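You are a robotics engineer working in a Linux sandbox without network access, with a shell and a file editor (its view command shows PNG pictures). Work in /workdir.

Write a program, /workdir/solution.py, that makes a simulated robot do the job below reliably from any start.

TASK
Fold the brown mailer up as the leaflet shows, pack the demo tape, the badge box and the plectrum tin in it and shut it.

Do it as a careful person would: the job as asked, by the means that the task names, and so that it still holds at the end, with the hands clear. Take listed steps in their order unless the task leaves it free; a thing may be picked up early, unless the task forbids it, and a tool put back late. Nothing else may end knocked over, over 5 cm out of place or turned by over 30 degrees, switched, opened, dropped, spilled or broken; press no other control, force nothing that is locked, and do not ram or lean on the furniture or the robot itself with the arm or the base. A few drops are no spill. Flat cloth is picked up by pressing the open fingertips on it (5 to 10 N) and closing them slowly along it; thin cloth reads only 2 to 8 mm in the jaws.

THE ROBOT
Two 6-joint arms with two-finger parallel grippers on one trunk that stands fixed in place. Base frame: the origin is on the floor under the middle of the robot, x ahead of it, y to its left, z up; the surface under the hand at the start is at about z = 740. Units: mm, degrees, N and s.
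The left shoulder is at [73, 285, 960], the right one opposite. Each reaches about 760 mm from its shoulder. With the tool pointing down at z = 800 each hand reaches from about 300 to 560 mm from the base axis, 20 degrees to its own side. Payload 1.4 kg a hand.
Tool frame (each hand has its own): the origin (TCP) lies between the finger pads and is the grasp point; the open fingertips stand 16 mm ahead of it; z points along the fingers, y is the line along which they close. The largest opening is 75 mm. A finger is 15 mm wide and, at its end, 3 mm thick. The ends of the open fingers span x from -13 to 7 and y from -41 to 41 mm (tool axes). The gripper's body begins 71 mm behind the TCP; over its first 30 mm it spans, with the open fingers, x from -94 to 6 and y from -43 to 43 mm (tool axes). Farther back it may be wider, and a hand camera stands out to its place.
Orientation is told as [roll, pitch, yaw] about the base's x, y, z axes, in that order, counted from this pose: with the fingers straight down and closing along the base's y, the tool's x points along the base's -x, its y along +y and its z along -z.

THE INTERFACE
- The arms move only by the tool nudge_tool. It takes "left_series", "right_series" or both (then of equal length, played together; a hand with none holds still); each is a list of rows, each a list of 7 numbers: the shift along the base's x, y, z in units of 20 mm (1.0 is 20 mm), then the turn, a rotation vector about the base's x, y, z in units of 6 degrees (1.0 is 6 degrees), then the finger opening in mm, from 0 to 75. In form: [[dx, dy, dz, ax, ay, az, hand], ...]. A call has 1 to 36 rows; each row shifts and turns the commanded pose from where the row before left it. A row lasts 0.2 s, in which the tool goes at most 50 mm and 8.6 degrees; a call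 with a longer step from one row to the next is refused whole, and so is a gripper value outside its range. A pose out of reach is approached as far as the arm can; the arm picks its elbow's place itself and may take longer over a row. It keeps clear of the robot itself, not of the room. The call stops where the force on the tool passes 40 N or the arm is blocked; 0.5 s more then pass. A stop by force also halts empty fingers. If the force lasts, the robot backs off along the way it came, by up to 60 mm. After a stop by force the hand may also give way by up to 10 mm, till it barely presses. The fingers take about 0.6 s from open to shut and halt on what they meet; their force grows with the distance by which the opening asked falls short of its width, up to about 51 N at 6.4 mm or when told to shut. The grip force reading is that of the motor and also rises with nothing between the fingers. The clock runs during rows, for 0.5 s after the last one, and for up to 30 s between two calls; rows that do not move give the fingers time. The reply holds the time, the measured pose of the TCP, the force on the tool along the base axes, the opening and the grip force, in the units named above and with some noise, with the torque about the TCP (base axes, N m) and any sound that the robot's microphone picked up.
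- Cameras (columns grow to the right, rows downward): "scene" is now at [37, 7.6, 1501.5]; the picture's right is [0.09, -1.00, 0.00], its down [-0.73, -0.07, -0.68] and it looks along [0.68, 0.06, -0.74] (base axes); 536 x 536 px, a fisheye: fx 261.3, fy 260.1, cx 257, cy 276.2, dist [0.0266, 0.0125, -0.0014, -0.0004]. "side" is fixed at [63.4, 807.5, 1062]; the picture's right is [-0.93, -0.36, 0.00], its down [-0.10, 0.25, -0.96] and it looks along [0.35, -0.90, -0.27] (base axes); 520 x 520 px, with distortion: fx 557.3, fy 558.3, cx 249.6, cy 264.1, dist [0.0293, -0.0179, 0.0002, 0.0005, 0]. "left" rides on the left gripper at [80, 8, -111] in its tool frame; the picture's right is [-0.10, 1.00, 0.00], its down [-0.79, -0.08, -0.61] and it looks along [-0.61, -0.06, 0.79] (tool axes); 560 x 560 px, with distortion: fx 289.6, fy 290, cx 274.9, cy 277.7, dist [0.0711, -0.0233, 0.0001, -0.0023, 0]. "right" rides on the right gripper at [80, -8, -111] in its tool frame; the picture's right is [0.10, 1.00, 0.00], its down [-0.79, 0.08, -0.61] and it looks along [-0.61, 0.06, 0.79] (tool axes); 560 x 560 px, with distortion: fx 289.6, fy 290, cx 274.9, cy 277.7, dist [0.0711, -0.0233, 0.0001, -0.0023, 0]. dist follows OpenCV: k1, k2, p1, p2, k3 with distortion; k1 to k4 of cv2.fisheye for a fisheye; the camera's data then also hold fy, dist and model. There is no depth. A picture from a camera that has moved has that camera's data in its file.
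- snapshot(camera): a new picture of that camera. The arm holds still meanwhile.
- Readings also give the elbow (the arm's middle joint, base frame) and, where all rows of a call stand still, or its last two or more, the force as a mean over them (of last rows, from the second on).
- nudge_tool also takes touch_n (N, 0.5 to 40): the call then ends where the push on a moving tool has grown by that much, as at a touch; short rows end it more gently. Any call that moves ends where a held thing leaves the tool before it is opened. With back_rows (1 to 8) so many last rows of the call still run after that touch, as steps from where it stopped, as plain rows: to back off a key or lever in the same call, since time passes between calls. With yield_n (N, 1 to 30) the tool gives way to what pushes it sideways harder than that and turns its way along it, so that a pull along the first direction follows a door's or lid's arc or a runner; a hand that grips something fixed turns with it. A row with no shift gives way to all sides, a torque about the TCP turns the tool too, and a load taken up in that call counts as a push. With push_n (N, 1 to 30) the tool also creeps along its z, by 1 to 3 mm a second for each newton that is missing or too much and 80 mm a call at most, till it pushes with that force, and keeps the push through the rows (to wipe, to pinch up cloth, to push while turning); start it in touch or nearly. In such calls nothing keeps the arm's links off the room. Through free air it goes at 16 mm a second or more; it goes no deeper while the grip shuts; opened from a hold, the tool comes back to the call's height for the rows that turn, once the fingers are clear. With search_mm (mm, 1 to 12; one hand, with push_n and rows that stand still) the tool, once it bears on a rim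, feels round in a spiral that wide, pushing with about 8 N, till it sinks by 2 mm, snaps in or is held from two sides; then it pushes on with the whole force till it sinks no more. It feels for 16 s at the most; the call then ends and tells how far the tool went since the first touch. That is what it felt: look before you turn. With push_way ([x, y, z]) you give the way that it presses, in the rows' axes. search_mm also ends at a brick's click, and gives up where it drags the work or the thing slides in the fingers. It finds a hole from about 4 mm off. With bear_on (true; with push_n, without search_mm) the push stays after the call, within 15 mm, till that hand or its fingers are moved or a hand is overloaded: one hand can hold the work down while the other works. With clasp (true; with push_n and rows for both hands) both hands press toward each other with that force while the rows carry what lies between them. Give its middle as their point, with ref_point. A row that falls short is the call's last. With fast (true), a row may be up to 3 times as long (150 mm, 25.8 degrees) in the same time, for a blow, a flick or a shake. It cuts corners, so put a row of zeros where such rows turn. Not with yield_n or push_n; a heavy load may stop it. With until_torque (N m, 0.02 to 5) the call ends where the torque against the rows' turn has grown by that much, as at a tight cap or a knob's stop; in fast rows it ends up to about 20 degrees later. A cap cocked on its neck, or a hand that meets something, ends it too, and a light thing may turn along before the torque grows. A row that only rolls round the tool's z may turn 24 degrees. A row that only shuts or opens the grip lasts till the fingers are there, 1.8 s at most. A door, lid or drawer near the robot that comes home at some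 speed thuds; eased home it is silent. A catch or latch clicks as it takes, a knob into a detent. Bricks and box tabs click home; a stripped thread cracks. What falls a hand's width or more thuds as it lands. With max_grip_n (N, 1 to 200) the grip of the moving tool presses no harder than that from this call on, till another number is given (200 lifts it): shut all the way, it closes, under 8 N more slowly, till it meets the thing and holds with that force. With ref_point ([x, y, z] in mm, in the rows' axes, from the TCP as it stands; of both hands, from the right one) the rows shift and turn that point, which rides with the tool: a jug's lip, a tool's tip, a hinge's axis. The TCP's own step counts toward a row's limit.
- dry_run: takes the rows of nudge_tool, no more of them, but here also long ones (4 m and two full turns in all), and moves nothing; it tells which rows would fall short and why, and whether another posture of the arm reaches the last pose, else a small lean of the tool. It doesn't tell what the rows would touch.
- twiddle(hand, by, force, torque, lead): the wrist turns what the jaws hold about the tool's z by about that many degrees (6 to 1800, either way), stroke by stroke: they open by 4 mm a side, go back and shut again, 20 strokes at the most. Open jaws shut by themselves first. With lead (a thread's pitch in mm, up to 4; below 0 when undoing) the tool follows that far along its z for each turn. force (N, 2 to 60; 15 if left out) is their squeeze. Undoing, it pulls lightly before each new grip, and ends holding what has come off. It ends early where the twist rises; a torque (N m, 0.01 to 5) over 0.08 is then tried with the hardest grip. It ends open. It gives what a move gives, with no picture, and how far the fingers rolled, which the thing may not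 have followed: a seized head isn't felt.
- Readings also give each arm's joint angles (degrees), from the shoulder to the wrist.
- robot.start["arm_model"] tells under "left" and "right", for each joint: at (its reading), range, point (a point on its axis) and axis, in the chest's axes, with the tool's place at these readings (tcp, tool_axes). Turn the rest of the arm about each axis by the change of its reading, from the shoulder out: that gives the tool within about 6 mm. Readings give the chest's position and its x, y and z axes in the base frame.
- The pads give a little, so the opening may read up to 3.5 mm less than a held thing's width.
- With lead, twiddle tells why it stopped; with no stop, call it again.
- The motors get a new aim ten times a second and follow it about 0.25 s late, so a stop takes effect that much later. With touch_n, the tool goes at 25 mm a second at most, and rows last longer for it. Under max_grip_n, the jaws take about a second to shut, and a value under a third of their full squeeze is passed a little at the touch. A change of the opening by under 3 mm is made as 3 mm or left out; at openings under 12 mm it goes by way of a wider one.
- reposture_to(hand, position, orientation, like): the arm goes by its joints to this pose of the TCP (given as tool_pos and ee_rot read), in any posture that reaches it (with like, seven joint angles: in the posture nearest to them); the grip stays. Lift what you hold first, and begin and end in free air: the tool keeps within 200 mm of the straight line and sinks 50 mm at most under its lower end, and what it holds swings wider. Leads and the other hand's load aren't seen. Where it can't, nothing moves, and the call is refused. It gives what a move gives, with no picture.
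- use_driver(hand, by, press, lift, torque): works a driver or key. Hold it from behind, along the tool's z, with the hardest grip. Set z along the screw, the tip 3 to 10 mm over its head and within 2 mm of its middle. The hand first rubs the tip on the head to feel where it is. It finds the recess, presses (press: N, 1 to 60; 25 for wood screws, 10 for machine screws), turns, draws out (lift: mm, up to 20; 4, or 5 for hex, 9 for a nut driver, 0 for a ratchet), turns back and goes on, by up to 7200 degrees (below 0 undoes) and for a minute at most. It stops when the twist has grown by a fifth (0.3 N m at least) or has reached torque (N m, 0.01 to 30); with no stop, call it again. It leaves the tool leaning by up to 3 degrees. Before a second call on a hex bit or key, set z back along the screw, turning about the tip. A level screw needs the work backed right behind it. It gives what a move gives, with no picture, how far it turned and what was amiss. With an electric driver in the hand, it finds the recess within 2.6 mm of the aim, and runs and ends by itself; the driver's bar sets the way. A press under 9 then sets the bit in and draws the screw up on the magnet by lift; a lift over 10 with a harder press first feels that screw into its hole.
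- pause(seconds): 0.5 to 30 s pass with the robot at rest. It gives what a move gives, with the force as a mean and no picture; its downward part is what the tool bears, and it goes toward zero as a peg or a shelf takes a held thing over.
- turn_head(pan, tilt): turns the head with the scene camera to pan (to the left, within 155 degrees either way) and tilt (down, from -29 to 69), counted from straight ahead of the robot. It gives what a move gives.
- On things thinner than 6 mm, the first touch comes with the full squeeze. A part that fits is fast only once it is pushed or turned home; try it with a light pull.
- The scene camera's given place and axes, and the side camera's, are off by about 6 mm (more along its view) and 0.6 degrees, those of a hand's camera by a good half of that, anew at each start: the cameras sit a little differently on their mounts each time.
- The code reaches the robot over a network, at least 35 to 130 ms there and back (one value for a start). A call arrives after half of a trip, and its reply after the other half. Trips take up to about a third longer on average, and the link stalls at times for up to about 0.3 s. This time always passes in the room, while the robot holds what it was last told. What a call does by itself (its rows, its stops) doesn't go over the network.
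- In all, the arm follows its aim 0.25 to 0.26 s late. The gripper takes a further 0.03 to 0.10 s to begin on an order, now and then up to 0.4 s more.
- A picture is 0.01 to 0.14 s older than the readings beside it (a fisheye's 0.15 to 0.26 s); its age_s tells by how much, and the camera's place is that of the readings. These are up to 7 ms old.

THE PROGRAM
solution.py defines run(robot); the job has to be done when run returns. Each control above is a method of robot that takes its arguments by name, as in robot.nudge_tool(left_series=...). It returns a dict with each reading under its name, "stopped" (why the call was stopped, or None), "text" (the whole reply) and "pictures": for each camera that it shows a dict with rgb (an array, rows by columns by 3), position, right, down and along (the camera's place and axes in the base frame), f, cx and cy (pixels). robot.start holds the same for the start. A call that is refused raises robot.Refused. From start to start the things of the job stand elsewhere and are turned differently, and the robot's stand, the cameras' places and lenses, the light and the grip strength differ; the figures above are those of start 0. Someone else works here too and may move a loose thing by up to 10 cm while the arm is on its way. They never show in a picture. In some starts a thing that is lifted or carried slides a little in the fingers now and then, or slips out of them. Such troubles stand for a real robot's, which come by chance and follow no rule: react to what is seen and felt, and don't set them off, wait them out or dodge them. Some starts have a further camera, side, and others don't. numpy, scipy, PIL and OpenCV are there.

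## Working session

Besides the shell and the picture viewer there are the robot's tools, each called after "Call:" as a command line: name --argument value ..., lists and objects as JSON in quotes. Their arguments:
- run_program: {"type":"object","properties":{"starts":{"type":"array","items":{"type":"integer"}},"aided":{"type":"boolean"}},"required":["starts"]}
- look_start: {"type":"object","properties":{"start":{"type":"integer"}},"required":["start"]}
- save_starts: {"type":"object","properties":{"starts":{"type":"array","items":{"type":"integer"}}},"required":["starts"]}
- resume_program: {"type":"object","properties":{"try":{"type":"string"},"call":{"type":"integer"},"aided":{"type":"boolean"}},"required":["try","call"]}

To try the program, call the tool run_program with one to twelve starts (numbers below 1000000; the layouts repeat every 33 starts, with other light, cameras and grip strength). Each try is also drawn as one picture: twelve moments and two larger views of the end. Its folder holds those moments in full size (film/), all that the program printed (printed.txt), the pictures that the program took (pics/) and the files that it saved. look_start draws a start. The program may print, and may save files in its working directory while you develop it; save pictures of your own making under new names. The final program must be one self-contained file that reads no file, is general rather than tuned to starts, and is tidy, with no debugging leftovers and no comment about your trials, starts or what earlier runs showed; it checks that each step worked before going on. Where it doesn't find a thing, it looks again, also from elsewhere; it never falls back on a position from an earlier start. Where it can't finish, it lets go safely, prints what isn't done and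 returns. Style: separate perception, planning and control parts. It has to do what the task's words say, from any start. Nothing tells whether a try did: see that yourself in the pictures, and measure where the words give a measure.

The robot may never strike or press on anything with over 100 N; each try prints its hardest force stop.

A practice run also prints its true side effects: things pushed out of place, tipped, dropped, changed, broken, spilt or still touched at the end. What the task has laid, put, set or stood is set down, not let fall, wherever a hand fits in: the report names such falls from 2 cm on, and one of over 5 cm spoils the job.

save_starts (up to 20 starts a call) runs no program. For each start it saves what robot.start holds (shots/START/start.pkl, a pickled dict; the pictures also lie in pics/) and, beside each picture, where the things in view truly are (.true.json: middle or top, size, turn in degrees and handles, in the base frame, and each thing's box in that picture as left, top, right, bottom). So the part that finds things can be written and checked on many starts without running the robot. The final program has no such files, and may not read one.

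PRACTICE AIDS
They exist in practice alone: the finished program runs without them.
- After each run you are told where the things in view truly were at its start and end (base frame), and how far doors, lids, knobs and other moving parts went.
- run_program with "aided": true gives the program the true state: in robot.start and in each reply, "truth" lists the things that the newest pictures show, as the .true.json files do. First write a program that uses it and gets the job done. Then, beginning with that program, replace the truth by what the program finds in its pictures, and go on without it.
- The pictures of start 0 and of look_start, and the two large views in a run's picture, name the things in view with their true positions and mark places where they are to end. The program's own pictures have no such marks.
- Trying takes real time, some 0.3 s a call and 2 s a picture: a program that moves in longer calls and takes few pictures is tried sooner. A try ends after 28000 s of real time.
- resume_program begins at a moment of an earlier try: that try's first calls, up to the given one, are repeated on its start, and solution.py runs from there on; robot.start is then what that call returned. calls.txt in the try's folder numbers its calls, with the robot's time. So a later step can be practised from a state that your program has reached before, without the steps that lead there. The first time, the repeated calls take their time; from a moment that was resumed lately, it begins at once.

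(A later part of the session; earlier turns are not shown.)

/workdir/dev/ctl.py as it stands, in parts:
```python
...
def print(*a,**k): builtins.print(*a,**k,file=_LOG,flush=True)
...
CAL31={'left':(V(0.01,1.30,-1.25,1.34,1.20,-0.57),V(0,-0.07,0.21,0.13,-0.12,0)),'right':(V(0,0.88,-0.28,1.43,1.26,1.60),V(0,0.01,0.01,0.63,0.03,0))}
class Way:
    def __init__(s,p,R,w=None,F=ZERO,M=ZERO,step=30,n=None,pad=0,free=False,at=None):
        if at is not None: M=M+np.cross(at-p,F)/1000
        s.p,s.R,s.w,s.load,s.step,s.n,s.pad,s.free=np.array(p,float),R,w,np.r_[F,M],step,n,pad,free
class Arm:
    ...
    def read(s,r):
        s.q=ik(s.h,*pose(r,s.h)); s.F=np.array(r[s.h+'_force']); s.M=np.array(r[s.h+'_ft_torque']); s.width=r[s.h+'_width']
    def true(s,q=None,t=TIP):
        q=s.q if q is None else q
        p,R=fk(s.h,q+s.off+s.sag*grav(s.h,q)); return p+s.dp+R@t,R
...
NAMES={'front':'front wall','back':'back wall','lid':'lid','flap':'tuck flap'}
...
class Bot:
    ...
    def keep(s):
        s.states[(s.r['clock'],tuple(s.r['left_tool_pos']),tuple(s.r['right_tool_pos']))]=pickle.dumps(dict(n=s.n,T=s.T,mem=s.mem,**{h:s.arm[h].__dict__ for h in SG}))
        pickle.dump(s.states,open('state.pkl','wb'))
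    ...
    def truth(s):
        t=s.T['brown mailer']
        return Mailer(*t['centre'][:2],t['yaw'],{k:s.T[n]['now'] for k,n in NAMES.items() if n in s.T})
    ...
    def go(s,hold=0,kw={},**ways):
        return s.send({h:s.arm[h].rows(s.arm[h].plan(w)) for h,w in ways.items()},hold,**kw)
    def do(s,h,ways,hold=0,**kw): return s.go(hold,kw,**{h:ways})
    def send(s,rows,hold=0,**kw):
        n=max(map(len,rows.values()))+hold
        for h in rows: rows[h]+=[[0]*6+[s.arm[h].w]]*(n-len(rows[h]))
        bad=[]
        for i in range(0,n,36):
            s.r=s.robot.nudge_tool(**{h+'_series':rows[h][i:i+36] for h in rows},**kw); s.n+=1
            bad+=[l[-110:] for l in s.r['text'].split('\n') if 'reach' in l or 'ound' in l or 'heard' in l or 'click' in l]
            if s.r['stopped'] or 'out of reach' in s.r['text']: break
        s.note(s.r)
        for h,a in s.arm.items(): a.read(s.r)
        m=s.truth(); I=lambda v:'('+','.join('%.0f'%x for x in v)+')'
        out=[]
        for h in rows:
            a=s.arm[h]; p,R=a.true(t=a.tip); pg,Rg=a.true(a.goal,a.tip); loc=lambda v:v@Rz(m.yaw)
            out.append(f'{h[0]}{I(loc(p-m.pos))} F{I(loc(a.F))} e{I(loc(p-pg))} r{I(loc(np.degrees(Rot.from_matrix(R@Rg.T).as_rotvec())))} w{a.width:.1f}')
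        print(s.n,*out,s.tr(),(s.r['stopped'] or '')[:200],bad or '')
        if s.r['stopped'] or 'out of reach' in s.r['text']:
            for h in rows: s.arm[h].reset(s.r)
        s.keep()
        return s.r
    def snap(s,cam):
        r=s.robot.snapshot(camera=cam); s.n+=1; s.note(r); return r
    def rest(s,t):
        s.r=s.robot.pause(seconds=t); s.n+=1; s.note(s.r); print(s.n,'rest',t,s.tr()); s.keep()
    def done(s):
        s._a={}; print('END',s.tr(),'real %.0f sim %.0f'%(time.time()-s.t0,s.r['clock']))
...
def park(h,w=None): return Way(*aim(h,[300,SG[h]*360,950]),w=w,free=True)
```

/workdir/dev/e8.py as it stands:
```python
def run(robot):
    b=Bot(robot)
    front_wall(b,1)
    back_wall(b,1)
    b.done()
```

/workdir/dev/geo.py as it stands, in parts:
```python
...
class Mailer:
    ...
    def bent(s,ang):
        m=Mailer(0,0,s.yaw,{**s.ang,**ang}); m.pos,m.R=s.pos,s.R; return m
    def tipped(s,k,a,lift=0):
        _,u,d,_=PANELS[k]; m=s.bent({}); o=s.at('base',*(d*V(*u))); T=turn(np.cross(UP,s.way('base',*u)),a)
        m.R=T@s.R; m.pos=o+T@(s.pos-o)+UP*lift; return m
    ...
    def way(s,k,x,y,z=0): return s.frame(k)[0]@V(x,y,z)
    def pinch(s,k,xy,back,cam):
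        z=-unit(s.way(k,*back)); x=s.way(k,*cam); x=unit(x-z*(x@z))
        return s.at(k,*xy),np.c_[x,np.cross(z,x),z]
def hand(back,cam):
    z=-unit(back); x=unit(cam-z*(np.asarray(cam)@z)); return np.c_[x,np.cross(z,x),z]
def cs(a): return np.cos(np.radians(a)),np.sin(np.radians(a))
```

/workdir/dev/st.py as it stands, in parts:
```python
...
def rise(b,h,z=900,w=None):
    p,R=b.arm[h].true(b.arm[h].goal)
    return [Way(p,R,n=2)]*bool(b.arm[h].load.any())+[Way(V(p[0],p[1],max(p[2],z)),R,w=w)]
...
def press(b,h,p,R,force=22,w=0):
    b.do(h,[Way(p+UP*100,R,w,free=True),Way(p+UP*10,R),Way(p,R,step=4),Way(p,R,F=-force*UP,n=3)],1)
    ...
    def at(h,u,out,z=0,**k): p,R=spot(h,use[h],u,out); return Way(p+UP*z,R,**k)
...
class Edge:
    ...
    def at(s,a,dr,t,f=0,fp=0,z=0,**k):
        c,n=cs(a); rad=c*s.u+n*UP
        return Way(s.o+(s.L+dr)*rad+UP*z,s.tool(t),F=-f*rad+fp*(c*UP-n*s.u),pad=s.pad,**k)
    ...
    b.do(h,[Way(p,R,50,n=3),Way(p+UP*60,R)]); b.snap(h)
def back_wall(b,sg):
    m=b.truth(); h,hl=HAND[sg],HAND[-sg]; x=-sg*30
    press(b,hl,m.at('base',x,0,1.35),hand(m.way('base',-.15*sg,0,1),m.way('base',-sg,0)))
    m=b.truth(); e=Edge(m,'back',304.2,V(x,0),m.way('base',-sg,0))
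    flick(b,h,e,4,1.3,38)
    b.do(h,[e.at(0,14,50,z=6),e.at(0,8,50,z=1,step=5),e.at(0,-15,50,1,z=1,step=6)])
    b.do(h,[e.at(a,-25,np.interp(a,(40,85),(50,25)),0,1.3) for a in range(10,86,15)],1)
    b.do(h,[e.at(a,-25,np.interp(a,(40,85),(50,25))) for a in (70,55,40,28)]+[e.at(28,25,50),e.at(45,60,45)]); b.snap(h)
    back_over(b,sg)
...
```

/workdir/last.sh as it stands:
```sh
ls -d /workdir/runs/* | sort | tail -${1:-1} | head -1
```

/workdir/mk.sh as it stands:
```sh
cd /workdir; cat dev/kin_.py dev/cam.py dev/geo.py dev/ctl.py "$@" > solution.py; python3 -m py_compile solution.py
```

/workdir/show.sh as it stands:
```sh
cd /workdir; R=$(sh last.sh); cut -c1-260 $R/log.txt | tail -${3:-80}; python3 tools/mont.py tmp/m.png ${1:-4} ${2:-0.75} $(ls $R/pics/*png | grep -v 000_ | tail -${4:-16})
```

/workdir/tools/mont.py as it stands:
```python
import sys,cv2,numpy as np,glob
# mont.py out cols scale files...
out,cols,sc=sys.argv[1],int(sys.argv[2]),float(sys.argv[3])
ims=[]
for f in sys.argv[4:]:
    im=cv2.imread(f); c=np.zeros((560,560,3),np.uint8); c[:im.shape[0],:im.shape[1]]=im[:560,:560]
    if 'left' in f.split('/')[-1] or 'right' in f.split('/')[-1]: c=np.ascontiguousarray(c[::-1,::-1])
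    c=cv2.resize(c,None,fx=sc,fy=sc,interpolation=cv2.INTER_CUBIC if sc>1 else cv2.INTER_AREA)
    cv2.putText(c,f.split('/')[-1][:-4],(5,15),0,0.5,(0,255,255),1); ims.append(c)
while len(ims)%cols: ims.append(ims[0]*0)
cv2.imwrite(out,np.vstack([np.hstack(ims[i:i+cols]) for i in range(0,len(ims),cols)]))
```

View /workdir/tmp/m.png

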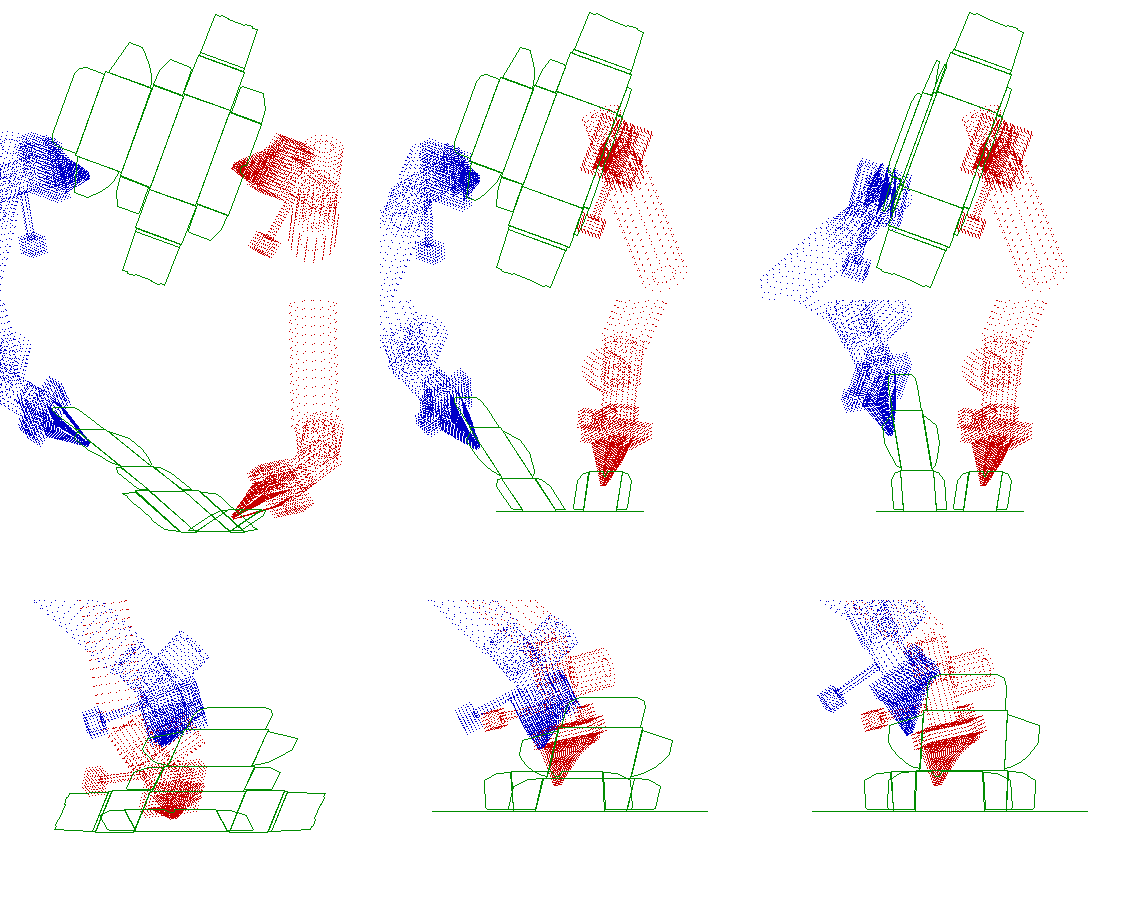

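```bash
cd /workdir; python3 - <<'E'
s=open('dev/st.py').read()
s=s[:s.index('def back_wall')]
s+='''def grab(b,h,p,R,w=50,out=60,free=True):
    b.do(h,[Way(p-R[:,2]*out,R,w,free=free),Way(p,R,step=15)],1)
    b.do(h,[Way(p,R,0,n=1)])
    return b.arm[h].width>1.2
def let_go(b,h,out=60,w=50):
    p,R=b.arm[h].true(b.arm[h].goal)
    return [Way(p,R,n=2)]*bool(b.arm[h].load.any())+[Way(p,R,w,n=3),Way(p-out*R[:,2],R)]
def back_wall(b,sg):
    m=b.truth(); h,hl=HAND[sg],HAND[-sg]; f0=m.ang['front']; c,n=cs(35)
    anchor=lambda m,**k:Way(*m.pinch('front',(0,-104.5),(-.2*sg,-1),(-sg,0)),**k)
    w=anchor(m); grab(b,hl,w.p,w.R)
    m=Mailer(395,-100*sg,(-12,192)[sg<0],m.ang)
    up=lambda t:m.tipped('front',t).bent({'front':f0-8*min(t/10,1),'back':-3*min(t/10,1)})
    def held(mm,**k): return Way(*mm.pinch('lid',(-sg*104,197),(-sg*n,c),(-sg,0)),**k)
    def bend(a,l,down=0):
        mm=m.bent({'back':a,'lid':l}); top=mm.at('back',-sg*90,129.5)
        Mb=min(.01*a,.27); Ml=np.clip(.015*l,-.27,.27)
        F=(Mb-Ml)/.073*mm.way('back',0,0,1) if a<=115 else -UP*(Mb-Ml)/.073/cs(180-a)[0]
        return held(mm,F=F-down*(UP if a>115 else mm.way('back',0,1)),M=Ml*m.way('base',1,0),at=top)
    b.do(hl,[anchor(up(t),F=.7*UP) for t in (10,25,40)],2); b.snap('scene'); print(b.T['lid'],b.T['brown mailer'],up(40).at('lid',0,184))
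    w=held(up(40)); grab(b,h,w.p,w.R,75)
    mid=lambda u:m.tipped('front',40*(1-u)).bent({'back':55*u})
    b.go(1,**{hl:[anchor(mid(u),n=2,F=-10*u*UP) for u in (.25,.5,.75,1)],h:[held(mid(u),n=2) for u in (.25,.5,.75)]+[bend(55,0,2)]})
    b.do(h,[bend(72,0,8)],1)
    b.do(hl,let_go(b,hl)+[park(hl)])
    for a,l,d in ((85,-5,10),(100,-10,12),(115,-22,10),(130,-42,0),(138,-55,2),(145,-62,10)):
        b.do(h,[bend(a,l,d)],1)
    b.rest(4)
    b.do(h,[held(m.bent({'back':a,'lid':l}),F=-2*UP) for a,l in ((130,-55),(110,-42),(88,-28))],1)
    b.do(h,let_go(b,h)); b.snap(h); b.snap('scene')
'''
open('dev/st.py','w').write(s)
open('dev/e8.py','w').write('''def run(robot):
    b=Bot(robot)
    back_wall(b,1)
    b.done()
''')
E
sh mk.sh dev/st.py dev/e8.py
```

```text
(no output)
```

Call:
resume_program --try "030_start31" --call 51 --aided true

```text
start 31: the program ran to its end; ended at 178 s after 20 calls; force stops 0; side effects: none; picture: runs/031_start31/film.png
truly, at the start (base frame, mm): brown mailer middle [425.0, -23.0, 741.0], turned -86.0 degrees; demo tape middle [535.0, 317.0, 775.0], turned -55.0 degrees; brown mailer inside top [429.0, -23.0, 743.0], turned -86.0 degrees; badge box middle [358.0, -341.0, 749.0], turned 90.0 degrees; plectrum tin middle [563.0, -209.0, 748.0], turned 96.0 degrees; brown mailer left front ear middle [326.0, 82.0, 741.0], turned to -0.0 degrees (shut 90.0, open 0.0); brown mailer left outer wall middle [416.0, 104.0, 741.0], turned to -0.0 degrees (shut 90.0, open 0.0); brown mailer left wall top middle [413.0, 144.0, 741.0], turned to 0.0 degrees (shut 90.0, open 0.0); brown mailer front wall middle [333.0, -30.0, 741.0], turned to -0.0 degrees (shut 90.0, open 0.0); brown mailer left inner wall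 middle [410.0, 183.0, 741.0], turned to 0.0 degrees (shut 90.0, open 0.0); brown mailer right front ear middle [342.0, -142.0, 741.0], turned to -0.0 degrees (shut 90.0, open 0.0); brown mailer right inner wall middle [441.0, -229.0, 741.0], turned to 0.0 degrees (shut 90.0, open 0.0); brown mailer right wall top middle [438.0, -190.0, 741.0], turned to 0.0 degrees (shut 90.0, open 0.0); brown mailer right outer wall middle [435.0, -150.0, 741.0], turned to -0.0 degrees (shut 90.0, open 0.0); brown mailer left back ear middle [508.0, 96.0, 741.0], turned to 0.0 degrees (shut 90.0, open 0.0); brown mailer back wall middle [518.0, -16.0, 741.0], turned to -0.0 degrees (shut 90.0, open 0.0)
truly, at the end (base frame, mm): brown mailer middle [398.0, -98.0, 742.0], turned -12.0 degrees; demo tape middle [377.0, 469.0, 775.0], turned 21.0 degrees; brown mailer inside top [399.0, -95.0, 743.0], turned -12.0 degrees; badge box middle [341.0, -495.0, 749.0], turned -180.0 degrees; plectrum tin middle [445.0, -492.0, 748.0], turned 0.0 degrees; brown mailer left back ear middle [307.0, 15.0, 742.0], turned to 0.1 degrees (shut 90.0, open 0.0); brown mailer left lid wing middle [332.0, 104.0, 742.0], turned to 0.1 degrees (shut 90.0, open 0.0); brown mailer left wall top middle [234.0, -63.0, 742.0], turned to -0.1 degrees (shut 90.0, open 0.0); brown mailer left outer wall middle [273.0, -72.0, 742.0], turned to 0.2 degrees (shut 90.0, open 0.0); brown mailer left inner wall middle [196.0, -55.0, 742.0], turned to -0.2 degrees (shut 90.0, open 0.0); brown mailer back wall middle [418.0, -7.0, 742.0], turned to -0.1 degrees (shut 90.0, open 0.0); brown mailer left front ear middle [274.0, -141.0, 775.0], turned to -1.1 degrees (shut 90.0, open 0.0); brown mailer lid middle [437.0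, 82.0, 741.0], turned to 0.1 degrees (shut 90.0, open 0.0); brown mailer front wall middle [384.0, -164.0, 776.0], turned to 72.5 degrees (shut 90.0, open 0.0); brown mailer tuck flap middle [455.0, 168.0, 742.0], turned to 0.1 degrees (shut 90.0, open 0.0); brown mailer right front ear middle [494.0, -188.0, 775.0], turned to 0.3 degrees (shut 90.0, open 0.0)
truly, parts that move: brown mailer left front ear turns from 90 (shut) to 0 (open) degrees: -0 at the start, -9.5 to -0 on the way, -1.1 at the end; brown mailer left outer wall turns from 90 (shut) to 0 (open) degrees: -0 at the start, -1.5 to 0.2 on the way, 0.2 at the end; brown mailer left wall top turns from 90 (shut) to 0 (open) degrees: 0 at the start, -0.1 to 0.1 on the way, -0.1 at the end; brown mailer front wall turns from 90 (shut) to 0 (open) degrees: -0 at the start, -0 to 141.1 on the way, 72.5 at the end; brown mailer left inner wall turns from 90 (shut) to 0 (open) degrees: 0 at the start, -0.2 to 0 on the way, -0.2 at the end; brown mailer right front ear turns from 90 (shut) to 0 (open) degrees: -0 at the start, -9.5 to 0.3 on the way, 0.3 at the end; brown mailer right inner wall turns from 90 (shut) to 0 (open) degrees: 0 at the start, 0 to 0 on the way, -0 at the end; brown mailer right wall top turns from 90 (shut) to 0 (open) degrees: 0 at the start, 0 to 0.2 on the way, 0.2 at the end
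```

```bash
cd /workdir; sh show.sh 3 0.8 40 3
```

```text
resumed /workdir/runs/030_start31/state.pkl 51
52 r(-4,-63,46) F(0,0,0) e(-4,0,-1) r(-0,0,0) w49.9 [373 -106 -4] front=81 bear+=1 fear-=-1 outer-=-2  
53 r(-4,-64,46) F(0,-2,2) e(-4,1,-2) r(0,0,-0) w2.5 [373 -105 -4] front=82 outer-=-1  
54 r(-4,-101,24) F(0,-1,2) e(-2,-0,-2) r(-0,0,-0) w2.5 [398 -96 -12 T4] front=37 back=0  
{'name': 'brown mailer lid', 'centre': [386.0, 78.0, 742.0], 'moves': 'turns', 'axis': [1.0, -0.07, 0.0], 'pivot': [382.0, 23.0, 742.0], 'now': -0.0, 'shut_open': [90.0, 0.0]} {'name': 'brown mailer', 'centre': [398.0, -96.0, 745.0], 'size': [181.0, 113.0, 3.0
56 l(-109,138,155) F(-1,0,1) e(-3,0,-3) r(0,0,0) w75.0 [398 -96 -12] front=34 bear+?=1  
57 l(-108,138,155) F(-0,-1,-0) e(-1,0,-2) r(0,0,-0) w0.0 [398 -96 -12]   
58 r(-4,-67,45) F(-2,-1,8) e(-2,-1,-3) r(0,1,-0) w2.5 l(-109,117,128) F(-2,1,0) e(-2,-17,13) r(-4,-1,-4) w0.0 [398 -98 -12] front=80  
59 l(-131,82,121) F(0,1,1) e(-24,-15,-13) r(-2,5,-4) w0.0 [398 -98 -12]   
60 r(-41,-276,208) F(0,0,-1) e(1,0,-0) r(0,0,0) w50.5 [398 -98 -12] front=72 bear+=1  
61 l(-138,60,114) F(-1,2,0) e(-31,-12,-25) r(-2,7,-3) w0.0 [398 -98 -12]   
62 l(-142,39,101) F(0,1,-1) e(-35,-3,-38) r(-0,9,-2) w0.0 [398 -98 -12]   
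63 l(-137,17,95) F(0,1,1) e(-30,-3,-38) r(-1,9,-1) w0.0 [398 -98 -12]   
64 l(-140,32,82) F(1,-1,0) e(-34,23,-41) r(5,9,-1) w0.0 [398 -98 -12]   
65 l(-145,41,71) F(-0,-1,-0) e(-39,33,-45) r(8,10,-1) w0.0 [398 -98 -12]   
66 l(-165,57,46) F(-0,-0,0) e(-58,55,-63) r(13,15,-1) w0.0 [398 -98 -12]   
67 rest 4 [398 -98 -12] 
68 l(-116,95,121) F(1,-2,1) e(-10,5,-10) r(2,2,-0) w0.0 [398 -98 -12]   
69 l(-140,113,175) F(1,-0,0) e(1,-2,2) r(-0,-0,-0) w49.9 [398 -98 -12] bear+?=1  
END [398 -98 -12] front=72 bear+?=1 fear-=-1 real 49 sim 178
```

```bash
cd /workdir; python3 - <<'E'
s=open('dev/st.py').read()
a=s.index('def back_wall')
s=s[:a]+'''def back_wall(b,sg):
    m=b.truth(); h,hl=HAND[sg],HAND[-sg]; c,n=cs(35)
    anchor=lambda m,**k:Way(*m.pinch('front',(-sg*20,-104.5),(-.2*sg,-1),(-sg,0)),**k)
    w=anchor(m); grab(b,hl,w.p,w.R)
    m=Mailer(405,-100*sg,(-10,190)[sg<0],m.ang)
    def held(mm,**k): return Way(*mm.pinch('lid',(-sg*104,197),(-sg*n,c),(-sg,0)),**k)
    def bend(a,l,down=0,**k):
        mm=m.bent({'back':a,'lid':l}); top=mm.at('back',-sg*90,129.5)
        Mb=min(.006*a,.2); Ml=np.clip(.006*l,-.2,.2)
        F=(Mb-Ml)/.073*mm.way('back',0,0,1) if a<=115 else -UP*(Mb-Ml)/.073/cs(180-a)[0]
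        return Way(*mm.pinch('lid',(-sg*104,197),(-sg*n,c),(-sg,0)),F=F-down*(UP if a>115 else mm.way('back',0,1)),M=Ml*m.way('base',1,0),at=top,**k)
    b.do(hl,[anchor(m,step=15),anchor(m.tipped(('outer',sg),11),F=UP,n=4)],2); b.snap('scene'); print(b.T['brown mailer'],b.T[NAMES['wing',-sg]])
    R=held(m.bent({'back':42})).R; pad=np.sign(-R[2,1])
    def under(a,y,z=0,**k): return Way(m.bent({'back':a}).at('lid',-sg*100,y,-CARD/2)+UP*z,R,pad=pad,**k)
    b.do(h,[under(0,265,70,w=75,free=True),under(0,260,10),under(0,250,3,step=6),under(0,205,3,step=12)],1); b.snap(h)
    b.go(1,**{hl:[anchor(m,n=4),anchor(m,F=-10*UP,n=2)],h:[under(0,205,5,n=4),under(6,205,n=2)]})
    b.do(h,[under(15,203),under(28,200),bend(42,0,pad=pad),bend(45,0,pad=pad,w=0,n=5)],2)
    b.do(h,[bend(58,0,2),bend(72,0,8)],1)
    b.do(hl,let_go(b,hl)+[park(hl)])
    for a,l,d in ((85,-5,10),(100,-10,12),(115,-22,10),(130,-42,3),(138,-55,5),(145,-62,12)):
        b.do(h,[bend(a,l,d)],1)
    b.rest(4)
    b.do(h,[held(m.bent({'back':a,'lid':l}),F=-2*UP) for a,l in ((130,-55),(110,-42),(88,-28))],1)
    b.do(h,let_go(b,h)); b.snap(h); b.snap('scene')
'''
open('dev/st.py','w').write(s)
E
sh mk.sh dev/st.py dev/e8.py
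```

```text
(no output)
```

Call:
resume_program --try "030_start31" --call 51 --aided true

```text
start 31: the program ran to its end; ended at 178 s after 21 calls; force stops 2, the hardest at 40 N; side effects: none; picture: runs/032_start31/film.png
truly, at the start (base frame, mm): brown mailer middle [425.0, -23.0, 741.0], turned -86.0 degrees; demo tape middle [535.0, 317.0, 775.0], turned -55.0 degrees; brown mailer inside top [429.0, -23.0, 743.0], turned -86.0 degrees; badge box middle [358.0, -341.0, 749.0], turned 90.0 degrees; plectrum tin middle [563.0, -209.0, 748.0], turned 96.0 degrees; brown mailer left front ear middle [326.0, 82.0, 741.0], turned to -0.0 degrees (shut 90.0, open 0.0); brown mailer left outer wall middle [416.0, 104.0, 741.0], turned to -0.0 degrees (shut 90.0, open 0.0); brown mailer left wall top middle [413.0, 144.0, 741.0], turned to 0.0 degrees (shut 90.0, open 0.0); brown mailer front wall middle [333.0, -30.0, 741.0], turned to -0.0 degrees (shut 90.0, open 0.0); brown mailer left inner wall middle [410.0, 183.0, 741.0], turned to 0.0 degrees (shut 90.0, open 0.0); brown mailer right front ear middle [342.0, -142.0, 741.0], turned to -0.0 degrees (shut 90.0, open 0.0); brown mailer right inner wall middle [441.0, -229.0, 741.0], turned to 0.0 degrees (shut 90.0, open 0.0); brown mailer right wall top middle [438.0, -190.0, 741.0], turned to 0.0 degrees (shut 90.0, open 0.0); brown mailer right outer wall middle [435.0, -150.0, 741.0], turned to -0.0 degrees (shut 90.0, open 0.0); brown mailer left back ear middle [508.0, 96.0, 741.0], turned to 0.0 degrees (shut 90.0, open 0.0); brown mailer back wall middle [518.0, -16.0, 741.0], turned to -0.0 degrees (shut 90.0, open 0.0)
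truly, at the end (base frame, mm): brown mailer middle [418.0, -154.0, 742.0], turned -3.0 degrees; demo tape middle [377.0, 469.0, 775.0], turned 21.0 degrees; brown mailer inside top [419.0, -150.0, 743.0], turned -3.0 degrees; badge box middle [341.0, -495.0, 749.0], turned -180.0 degrees; plectrum tin middle [445.0, -492.0, 748.0], turned 0.0 degrees; brown mailer left lid wing middle [322.0, 23.0, 777.0], turned to 0.7 degrees (shut 90.0, open 0.0); brown mailer tuck flap middle [432.0, 84.0, 834.0], turned to -0.0 degrees (shut 90.0, open 0.0); brown mailer lid middle [428.0, 17.0, 777.0], turned to 41.0 degrees (shut 90.0, open 0.0); brown mailer left back ear middle [311.0, -56.0, 742.0], turned to 1.0 degrees (shut 90.0, open 0.0); brown mailer left front ear middle [302.0, -210.0, 776.0], turned to -1.1 degrees (shut 90.0, open 0.0); brown mailer back wall middle [424.0, -61.0, 742.0], turned to -0.8 degrees (shut 90.0, open 0.0); brown mailer front wall middle [415.0, -216.0, 777.0], turned to 80.1 degrees (shut 90.0, open 0.0); brown mailer left wall top middle [251.0, -144.0, 742.0], turned to 0.1 degrees (shut 90.0, open 0.0); brown mailer left outer wall middle [291.0, -146.0, 742.0], turned to 0.0 degrees (shut 90.0, open 0.0); brown mailer left inner wall middle [212.0, -142.0, 742.0], turned to 0.2 degrees (shut 90.0, open 0.0); brown mailer right lid wing middle [535.0, 11.0, 777.0], turned to 1.0 degrees (shut 90.0, open 0.0)
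truly, parts that move: brown mailer left front ear turns from 90 (shut) to 0 (open) degrees: -0 at the start, -1.1 to -0 on the way, -1.1 at the end; brown mailer left outer wall turns from 90 (shut) to 0 (open) degrees: -0 at the start, -2.2 to 1.2 on the way, 0 at the end; brown mailer left wall top turns from 90 (shut) to 0 (open) degrees: 0 at the start, -0.6 to 1 on the way, 0.1 at the end; brown mailer front wall turns from 90 (shut) to 0 (open) degrees: -0 at the start, -0 to 97.1 on the way, 80.1 at the end; brown mailer left inner wall turns from 90 (shut) to 0 (open) degrees: 0 at the start, -0.4 to 0.9 on the way, 0.2 at the end; brown mailer right front ear turns from 90 (shut) to 0 (open) degrees: -0 at the start, -0 to 0.5 on the way, 0.5 at the end; brown mailer right inner wall turns from 90 (shut) to 0 (open) degrees: 0 at the start, 0 to 0 on the way, 0 at the end; brown mailer right wall top turns from 90 (shut) to 0 (open) degrees: 0 at the start, 0 to 4.1 on the way, 4.1 at the end
```

```bash
cd /workdir; sh show.sh 2 0.9 40 4
```

```text
resumed /workdir/runs/030_start31/state.pkl 51
52 r(-23,-63,46) F(0,0,0) e(-2,1,-1) r(0,0,0) w49.9 [373 -106 -4] front=81 bear+=1 fear-=-1 outer-=-2  
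53 r(-23,-64,46) F(-0,-1,0) e(-3,1,-1) r(-0,0,-0) w2.5 [373 -105 -4] front=82 outer-=-1  
54 r(-13,-66,71) F(-1,-2,1) e(5,4,3) r(0,-2,0) w2.5 [414 -95 -9 T9] front=81 back=-1 outer+=2 top+=4  
{'name': 'brown mailer', 'centre': [414.0, -95.0, 765.0], 'size': [181.0, 113.0, 3.0], 'yaw': -9.0, 'tilt': 9, 'foot_top_z': [749.0, 781.0]} {'name': 'brown mailer left lid wing', 'centre': [268.0, 86.0, 742.0], 'handles': [[240.0, 98.0, 742.0]], 'moves': 'tur
56 l(-108,245,1) F(1,-1,2) e(-2,44,-1) r(0,0,2) w75.0 [415 -95 -9 T9] front=80 bear+?=1 top+?=4 stopped in row 18 (left hand): the force on the tool passed its limit at 40 N (the readings are from after the stop); the commanded pose is now the measured one 
58 r(-16,-66,68) F(-2,-1,0) e(17,3,20) r(0,6,0) w2.5 l(-110,238,2) F(-0,-0,1) e(-2,36,-13) r(0,0,2) w75.0 [417 -97 -9 T6] outer+=1 stopped in row 3 (left hand): the force on the tool passed its limit at 40 N (the readings are from after the stop); the commande
59 l(-106,178,114) F(0,1,3) e(10,-6,15) r(-2,-3,0) w1.9 [415 -129 -9 T12] front=97 back=11 lid=21 wing-=-6  
60 l(-106,145,122) F(2,4,1) e(2,9,-12) r(2,1,2) w1.9 [410 -132 -7 T8] front=93 back=13 lid=55 fear+=0 outer+=2 wing-=-2  
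61 r(-73,-222,209) F(1,0,0) e(3,0,1) r(0,0,0) w50.5 [399 -147 -6 T10] front=82 back=8 lid=60 fear+?=0 outer+?=2 wing+=1 outer-=-2 top-=-1 wing-=-5  
62 l(-106,138,121) F(1,3,1) e(-5,5,-19) r(1,2,1) w1.9 [397 -155 -8 T8] lid=68 outer-=1 wing-=-1  
63 l(-107,122,110) F(2,3,0) e(-6,19,-29) r(4,3,1) w1.9 [396 -155 -8 T7] lid=85 top-=1 inner-=1 wing-=1  
64 l(-106,125,106) F(-1,2,1) e(-13,13,-28) r(4,3,0) w1.9 [396 -175 -2 T8] back=4 lid=93 wing-=-6  
65 l(-106,131,93) F(1,-2,2) e(-14,22,-30) r(6,3,0) w1.9 [397 -179 0 T7] lid=97 wing-=-8  
66 l(-110,134,86) F(-0,-1,3) e(-16,29,-30) r(7,3,1) w1.9 [397 -178 -1 T6] lid=94  
67 l(-121,129,66) F(-0,1,8) e(-25,41,-43) r(10,5,0) w2.2 [393 -172 -4] front=81 lid=92 bear-=2 outer-=1 top-=0 wing-=-5  
68 rest 4 [393 -172 -4] 
69 l(-117,159,117) F(0,-2,0) e(-12,8,-14) r(3,3,-0) w2.2 [413 -148 -4 T18] back=1 lid=43 bear-=1 wing-=-3  
70 l(-138,186,174) F(1,-2,0) e(1,-1,0) r(-0,-0,-0) w50.2 [418 -154 -3] front=80 back=-1 lid=41 wing-=1  
END [418 -154 -3] front=80 back=-1 lid=41 fear+?=0 bear+?=1 outer+?=2 top+?=4 wing+=1 fear-=-1 bear-=1 wing-=1 real 71 sim 178
```

View /workdir/tmp/m.png

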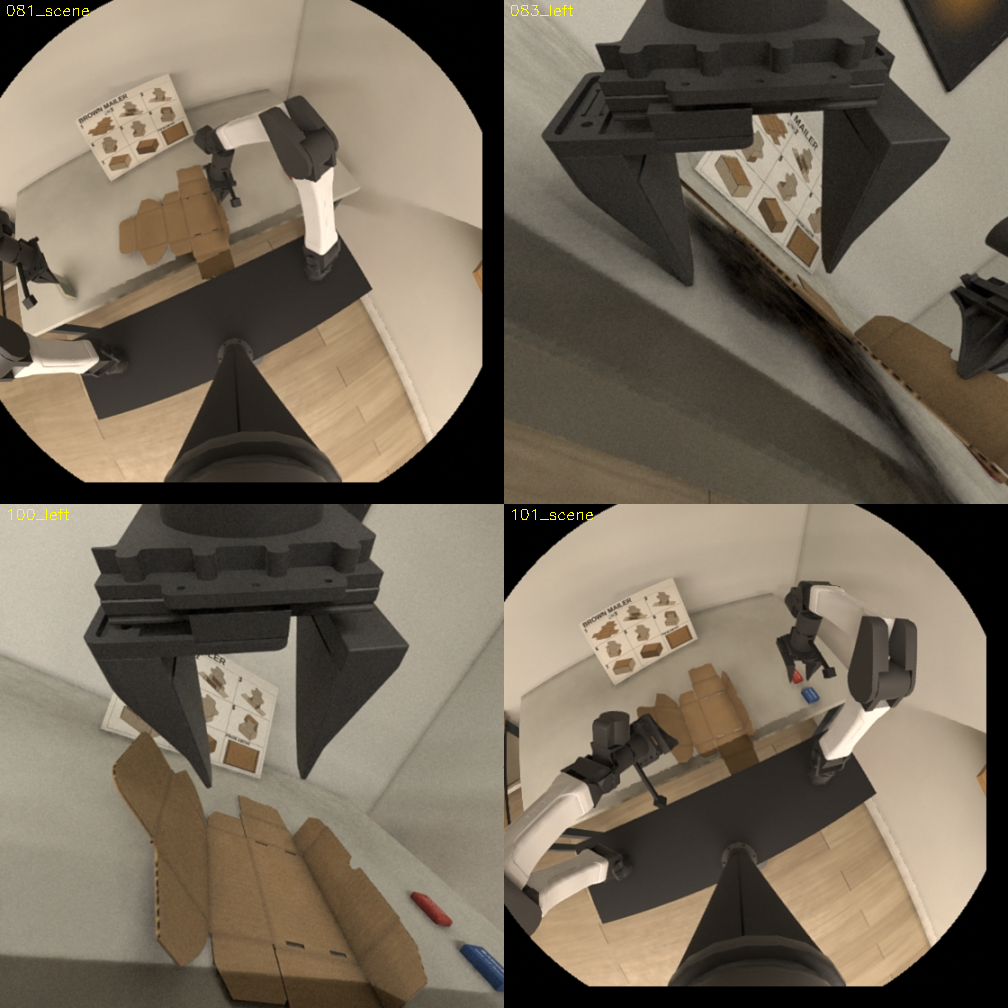

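```bash
cd /workdir; python3 - <<'E'
s=open('dev/st.py').read()
s=s.replace("m.tipped(('outer',sg),11)","m.tipped(('outer',sg),14)").replace("b.snap('scene'); print(b.T['brown mailer'],b.T[NAMES['wing',-sg]])","")
s=s.replace("under(0,260,10),under(0,250,3,step=6),under(0,205,3,step=12)],1); b.snap(h)","under(0,262,20),under(0,255,10,step=6)],1); b.snap(h); print([(k,v['centre'],v.get('handles')) for k,v in b.T.items() if 'lid' in k or 'tuck' in k])\n    b.do(h,[under(0,208,10,step=12)],1); b.snap(h)")
s=s.replace("h:[under(0,205,5,n=4),under(6,205,n=2)]","h:[under(0,208,10,n=2),under(8,205,n=4)]")
open('dev/st.py','w').write(s)
s=open('dev/ctl.py').read()
s=s.replace("        s.keep()\n        return s.r","        s.keep()\n        if s.r['stopped'] or 'out of reach' in s.r['text']: raise Halt\n        return s.r").replace("class Way:","class Halt(Exception): pass\nclass Way:")
open('dev/ctl.py','w').write(s)
open('dev/e8.py','w').write('''def run(robot):
    b=Bot(robot)
    try: job(b)
    except Halt: b.snap('left'); b.snap('right'); b.snap('scene')
    b.done()
def job(b):
    back_wall(b,1)
''')
E
sh mk.sh dev/st.py dev/e8.py
```

```text
(no output)
```

Call:
resume_program --try "030_start31" --call 51 --aided true

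```text
start 31: the program ran to its end; ended at 180 s after 22 calls; force stops 0; side effects: none; picture: runs/033_start31/film.png
truly, at the start (base frame, mm): brown mailer middle [425.0, -23.0, 741.0], turned -86.0 degrees; demo tape middle [535.0, 317.0, 775.0], turned -55.0 degrees; brown mailer inside top [429.0, -23.0, 743.0], turned -86.0 degrees; badge box middle [358.0, -341.0, 749.0], turned 90.0 degrees; plectrum tin middle [563.0, -209.0, 748.0], turned 96.0 degrees; brown mailer left front ear middle [326.0, 82.0, 741.0], turned to -0.0 degrees (shut 90.0, open 0.0); brown mailer left outer wall middle [416.0, 104.0, 741.0], turned to -0.0 degrees (shut 90.0, open 0.0); brown mailer left wall top middle [413.0, 144.0, 741.0], turned to 0.0 degrees (shut 90.0, open 0.0); brown mailer front wall middle [333.0, -30.0, 741.0], turned to -0.0 degrees (shut 90.0, open 0.0); brown mailer left inner wall middle [410.0, 183.0, 741.0], turned to 0.0 degrees (shut 90.0, open 0.0); brown mailer right front ear middle [342.0, -142.0, 741.0], turned to -0.0 degrees (shut 90.0, open 0.0); brown mailer right inner wall middle [441.0, -229.0, 741.0], turned to 0.0 degrees (shut 90.0, open 0.0); brown mailer right wall top middle [438.0, -190.0, 741.0], turned to 0.0 degrees (shut 90.0, open 0.0); brown mailer right outer wall middle [435.0, -150.0, 741.0], turned to -0.0 degrees (shut 90.0, open 0.0); brown mailer left back ear middle [508.0, 96.0, 741.0], turned to 0.0 degrees (shut 90.0, open 0.0); brown mailer back wall middle [518.0, -16.0, 741.0], turned to -0.0 degrees (shut 90.0, open 0.0)
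truly, at the end (base frame, mm): brown mailer middle [403.0, -139.0, 742.0], turned -5.0 degrees; demo tape middle [377.0, 469.0, 775.0], turned 21.0 degrees; brown mailer inside top [403.0, -135.0, 743.0], turned -5.0 degrees; badge box middle [341.0, -495.0, 749.0], turned -180.0 degrees; plectrum tin middle [445.0, -492.0, 748.0], turned 0.0 degrees; brown mailer left lid wing middle [308.0, 15.0, 818.0], turned to 0.6 degrees (shut 90.0, open 0.0); brown mailer tuck flap middle [417.0, 45.0, 898.0], turned to -1.2 degrees (shut 90.0, open 0.0); brown mailer lid middle [414.0, 7.0, 818.0], turned to 43.9 degrees (shut 90.0, open 0.0); brown mailer left back ear middle [297.0, -42.0, 755.0], turned to 0.1 degrees (shut 90.0, open 0.0); brown mailer back wall middle [410.0, -49.0, 755.0], turned to 21.5 degrees (shut 90.0, open 0.0); brown mailer left front ear middle [285.0, -193.0, 776.0], turned to -1.2 degrees (shut 90.0, open 0.0); brown mailer left outer wall middle [276.0, -129.0, 742.0], turned to -0.4 degrees (shut 90.0, open 0.0); brown mailer left wall top middle [236.0, -126.0, 741.0], turned to -0.3 degrees (shut 90.0, open 0.0); brown mailer front wall middle [398.0, -202.0, 777.0], turned to 80.4 degrees (shut 90.0, open 0.0); brown mailer left inner wall middle [197.0, -123.0, 741.0], turned to -0.3 degrees (shut 90.0, open 0.0); brown mailer right lid wing middle [521.0, -2.0, 818.0], turned to 1.1 degrees (shut 90.0, open 0.0)
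truly, parts that move: brown mailer left front ear turns from 90 (shut) to 0 (open) degrees: -0 at the start, -1.8 to -0 on the way, -1.2 at the end; brown mailer left outer wall turns from 90 (shut) to 0 (open) degrees: -0 at the start, -1.5 to 2.4 on the way, -0.4 at the end; brown mailer left wall top turns from 90 (shut) to 0 (open) degrees: 0 at the start, -0.3 to 0 on the way, -0.3 at the end; brown mailer front wall turns from 90 (shut) to 0 (open) degrees: -0 at the start, -0 to 108 on the way, 80.4 at the end; brown mailer left inner wall turns from 90 (shut) to 0 (open) degrees: 0 at the start, -0.3 to 0 on the way, -0.3 at the end; brown mailer right front ear turns from 90 (shut) to 0 (open) degrees: -0 at the start, -0 to 0.4 on the way, 0.4 at the end; brown mailer right inner wall turns from 90 (shut) to 0 (open) degrees: 0 at the start, 0 to 0 on the way, 0 at the end; brown mailer right wall top turns from 90 (shut) to 0 (open) degrees: 0 at the start, 0 to 6 on the way, 6 at the end
```

```bash
cd /workdir; sh show.sh 4 0.6 40 4
```

```text
resumed /workdir/runs/030_start31/state.pkl 51
52 r(-23,-64,46) F(0,0,0) e(-3,0,-1) r(-0,0,0) w49.9 [373 -106 -4] front=81 bear+=1 fear-=-1 outer-=-2  
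53 r(-23,-63,46) F(0,-0,1) e(-3,0,-2) r(-0,0,-0) w2.5 [373 -106 -4] outer-=-1  
54 r(-12,-66,78) F(-2,-1,2) e(6,4,6) r(1,-2,0) w2.5 [418 -95 -9 T12] front=80 back=-1 outer+=2 top+=6  
55 l(-112,249,7) F(1,1,1) e(-4,-0,-2) r(0,1,-0) w75.0 [418 -95 -9 T12] bear+?=1 top+?=6  
[('right lid wing', [482.0, 75.0, 742.0], [[511.0, 84.0, 742.0]]), ('lid', [446.0, 88.0, 771.0], None), ('tuck flap', [460.0, 174.0, 770.0], [[464.0, 199.0, 769.0]]), ('left lid wing', [343.0, 103.0, 793.0], [[317.0, 118.0, 799.0]])]
57 l(-112,203,6) F(0,0,2) e(-4,0,-3) r(0,0,-0) w75.0 [418 -95 -9 T12]   
59 r(-23,-65,45) F(5,0,7) e(-1,-1,-3) r(-1,0,-1) w2.5 l(-112,203,16) F(0,1,-2) e(-6,1,-4) r(0,1,0) w75.0 [408 -101 -11 T6] front=87 back=1 lid=0 outer+=0 outer-=1 wing-=1  
60 l(-108,148,116) F(-0,-1,0) e(6,-12,17) r(-3,-3,-1) w2.2 [408 -109 -12 T27] front=108 back=6 lid=9 flap=-1 outer+=1 fear-=-2 outer-=2 wing-=-2  
61 l(-109,102,129) F(0,4,2) e(0,-0,-5) r(-1,0,1) w1.9 [408 -105 -11 T13] front=94 back=50 fear-=-1 wing-=3  
62 r(-46,-250,208) F(-2,1,-2) e(-1,1,-0) r(-0,0,0) w50.2 [392 -122 -11 T10] front=82 back=46 lid=13 outer+?=1 wing+=1  
63 l(-102,110,121) F(-1,2,1) e(-14,-9,-18) r(-1,4,-1) w2.2 [382 -141 -10 T5] back=50 lid=25 wing-=-1  
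64 l(-102,111,111) F(-1,2,1) e(-17,7,-28) r(2,4,-0) w2.2 [382 -152 -7 T5] back=41 lid=50 outer-=0 wing-=-2  
65 l(-103,111,106) F(-1,1,1) e(-16,14,-28) r(3,4,0) w1.9 [386 -163 -4 T4] back=38 lid=58 wing-=-5  
66 l(-103,121,94) F(0,-2,3) e(-16,21,-29) r(5,4,0) w1.9 [390 -172 -1 T3] back=30 lid=63 wing-=-8  
67 l(-107,127,82) F(-1,-2,4) e(-18,31,-34) r(7,4,1) w1.9 [390 -171 -2 T3] back=24 lid=66 wing-=-7  
68 l(-110,129,60) F(2,-1,3) e(-25,44,-49) r(10,6,0) w1.9 [386 -165 -2 T18] back=19 lid=91 wing-=-6  
69 rest 4 [385 -165 -2 T18] 
70 l(-104,143,116) F(1,-2,-2) e(-13,9,-15) r(3,3,-0) w1.9 [396 -133 -6 T10] front?=82 back=21 lid=32 bear+=1 outer-=-1 wing-=-3  
71 l(-128,167,176) F(1,-1,0) e(2,-1,2) r(-0,-1,-0) w50.2 [403 -139 -5] front=80 back=22 lid=44 bear+?=1 wing-=1  
END [403 -139 -5] front=80 back=22 lid=44 flap=-1 bear+?=1 outer+?=1 top+?=6 wing+=1 fear-=-1 wing-=1 real 98 sim 180
```

```bash
cd /workdir; python3 - <<'E'
s=open('dev/st.py').read()
a=s.index('def back_wall')
s=s[:a]+'''def lid_pinch(m,sg): c,n=cs(35); return m.pinch('lid',(-sg*104,197),(-sg*n,c),(-sg,0))
def back_scoop(b,sg):
    m=b.truth(); h,hl=HAND[sg],HAND[-sg]
    anchor=lambda m,**k:Way(*m.pinch('front',(-sg*20,-104.5),(-.2*sg,-1),(-sg,0)),**k)
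    w=anchor(m); grab(b,hl,w.p,w.R)
    m=Mailer(405,-100*sg,(-10,190)[sg<0],m.ang)
    R=lid_pinch(m.bent({'back':45}),sg)[1]; pad=np.sign(-R[2,1])
    def under(y,z,**k): return Way(m.at('lid',-sg*100,y,z-CARD/2),R,pad=pad,**k)
    b.go(1,**{hl:[anchor(m,step=15),anchor(m.tipped(('outer',sg),12),F=UP,n=4)],h:[under(275,90,w=75,free=True)]})
    b.do(h,[under(262,22),under(255,13,step=8),under(205,13,step=15)],1)
    b.do(hl,[anchor(m,n=4),anchor(m,n=1)]+[anchor(m,w=50,n=3),Way(anchor(m).p+60*UP,anchor(m).R)])
    back_over(b,sg,m)
def back_over(b,sg,m):
    h,hl=HAND[sg],HAND[-sg]; c,n=cs(10)
    press(b,hl,m.at('base',0,-20,1.35),hand(m.way('base',-.2*sg,-n,c),m.way('base',-sg,0)))
    m=b.truth(); R=lid_pinch(m.bent({'back':45}),sg)[1]; pad=np.sign(-R[2,1])
    def bend(a,l,down=0,**k):
        mm=m.bent({'back':a,'lid':l}); top=mm.at('back',-sg*90,129.5)
        Mb=min(.004*a+.03,.22); Ml=np.clip(.004*l,-.2,.2)
        F=(Mb-Ml)/.073*mm.way('back',0,0,1) if a<=115 else -UP*(Mb-Ml)/.073/cs(180-a)[0]
        return Way(*lid_pinch(mm,sg),F=F-down*(UP if a>115 else mm.way('back',0,1)),M=Ml*m.way('base',1,0),at=top,**k)
    b.do(h,[Way(lid_pinch(m.bent({'back':a,'lid':a*.35}),sg)[0],R,pad=pad) for a in (10,22)]+[bend(35,12,pad=pad),bend(38,10,pad=pad,w=0,n=5)],2)
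    for a,l,d in ((55,-5,1),(75,-22,2),(95,-40,3),(110,-52,3),(122,-60,1)):
        b.do(h,[bend(a,l,d)],1)
    b.do(hl,rise(b,hl,850)+[park(hl)])
    for a,l,d in ((132,-62,2),(140,-65,5),(145,-66,10)):
        b.do(h,[bend(a,l,d)],1)
    b.rest(4)
    b.do(h,[Way(*lid_pinch(m.bent({'back':a,'lid':l}),sg),F=-2*UP) for a,l in ((130,-55),(110,-42),(88,-28))],1)
    b.do(h,let_go(b,h)); b.snap(h); b.snap('scene')
'''
open('dev/st.py','w').write(s)
E
sed -i 's/back_wall(b,1)/back_scoop(b,1)/' dev/e8.py; sh mk.sh dev/st.py dev/e8.py
```

```text
(no output)
```

Call:
resume_program --try "030_start31" --call 51 --aided true

```text
start 31: the program ran to its end; ended at 182 s after 21 calls; force stops 0; side effects: none; picture: runs/034_start31/film.png
truly, at the start (base frame, mm): brown mailer middle [425.0, -23.0, 741.0], turned -86.0 degrees; demo tape middle [535.0, 317.0, 775.0], turned -55.0 degrees; brown mailer inside top [429.0, -23.0, 743.0], turned -86.0 degrees; badge box middle [358.0, -341.0, 749.0], turned 90.0 degrees; plectrum tin middle [563.0, -209.0, 748.0], turned 96.0 degrees; brown mailer left front ear middle [326.0, 82.0, 741.0], turned to -0.0 degrees (shut 90.0, open 0.0); brown mailer left outer wall middle [416.0, 104.0, 741.0], turned to -0.0 degrees (shut 90.0, open 0.0); brown mailer left wall top middle [413.0, 144.0, 741.0], turned to 0.0 degrees (shut 90.0, open 0.0); brown mailer front wall middle [333.0, -30.0, 741.0], turned to -0.0 degrees (shut 90.0, open 0.0); brown mailer left inner wall middle [410.0, 183.0, 741.0], turned to 0.0 degrees (shut 90.0, open 0.0); brown mailer right front ear middle [342.0, -142.0, 741.0], turned to -0.0 degrees (shut 90.0, open 0.0); brown mailer right inner wall middle [441.0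, -229.0, 741.0], turned to 0.0 degrees (shut 90.0, open 0.0); brown mailer right wall top middle [438.0, -190.0, 741.0], turned to 0.0 degrees (shut 90.0, open 0.0); brown mailer right outer wall middle [435.0, -150.0, 741.0], turned to -0.0 degrees (shut 90.0, open 0.0); brown mailer left back ear middle [508.0, 96.0, 741.0], turned to 0.0 degrees (shut 90.0, open 0.0); brown mailer back wall middle [518.0, -16.0, 741.0], turned to -0.0 degrees (shut 90.0, open 0.0)
truly, at the end (base frame, mm): brown mailer middle [408.0, -101.0, 742.0], turned -10.0 degrees; demo tape middle [377.0, 469.0, 775.0], turned 21.0 degrees; brown mailer inside top [409.0, -97.0, 743.0], turned -10.0 degrees; badge box middle [341.0, -495.0, 749.0], turned -180.0 degrees; plectrum tin middle [445.0, -492.0, 748.0], turned 0.0 degrees; brown mailer left lid wing middle [321.0, 25.0, 853.0], turned to 3.0 degrees (shut 90.0, open 0.0); brown mailer tuck flap middle [437.0, 68.0, 915.0], turned to 0.1 degrees (shut 90.0, open 0.0); brown mailer lid middle [427.0, 8.0, 852.0], turned to -31.6 degrees (shut 90.0, open 0.0); brown mailer left back ear middle [309.0, -15.0, 775.0], turned to -8.4 degrees (shut 90.0, open 0.0); brown mailer back wall middle [419.0, -37.0, 777.0], turned to 77.6 degrees (shut 90.0, open 0.0); brown mailer left outer wall middle [282.0, -79.0, 742.0], turned to -0.0 degrees (shut 90.0, open 0.0); brown mailer left wall top middle [243.0, -73.0, 741.0], turned to -0.1 degrees (shut 90.0, open 0.0); brown mailer left inner wall middle [205.0, -66.0, 741.0], turned to -0.2 degrees (shut 90.0, open 0.0); brown mailer left front ear middle [287.0, -143.0, 776.0], turned to -1.1 degrees (shut 90.0, open 0.0); brown mailer right lid wing middle [532.0, -11.0, 852.0],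 turned to 1.1 degrees (shut 90.0, open 0.0); brown mailer front wall middle [398.0, -162.0, 777.0], turned to 80.8 degrees (shut 90.0, open 0.0)
truly, parts that move: brown mailer left front ear turns from 90 (shut) to 0 (open) degrees: -0 at the start, -1.1 to -0 on the way, -1.1 at the end; brown mailer left outer wall turns from 90 (shut) to 0 (open) degrees: -0 at the start, -1.5 to 0.4 on the way, -0 at the end; brown mailer left wall top turns from 90 (shut) to 0 (open) degrees: 0 at the start, -0.1 to 0 on the way, -0.1 at the end; brown mailer front wall turns from 90 (shut) to 0 (open) degrees: -0 at the start, -0 to 81.6 on the way, 80.8 at the end; brown mailer left inner wall turns from 90 (shut) to 0 (open) degrees: 0 at the start, -0.2 to 0 on the way, -0.2 at the end; brown mailer right front ear turns from 90 (shut) to 0 (open) degrees: -0 at the start, -0 to 0.4 on the way, 0.3 at the end; brown mailer right inner wall turns from 90 (shut) to 0 (open) degrees: 0 at the start, 0 to 0 on the way, 0 at the end; brown mailer right wall top turns from 90 (shut) to 0 (open) degrees: 0 at the start, 0 to 0.2 on the way, 0.2 at the end
```

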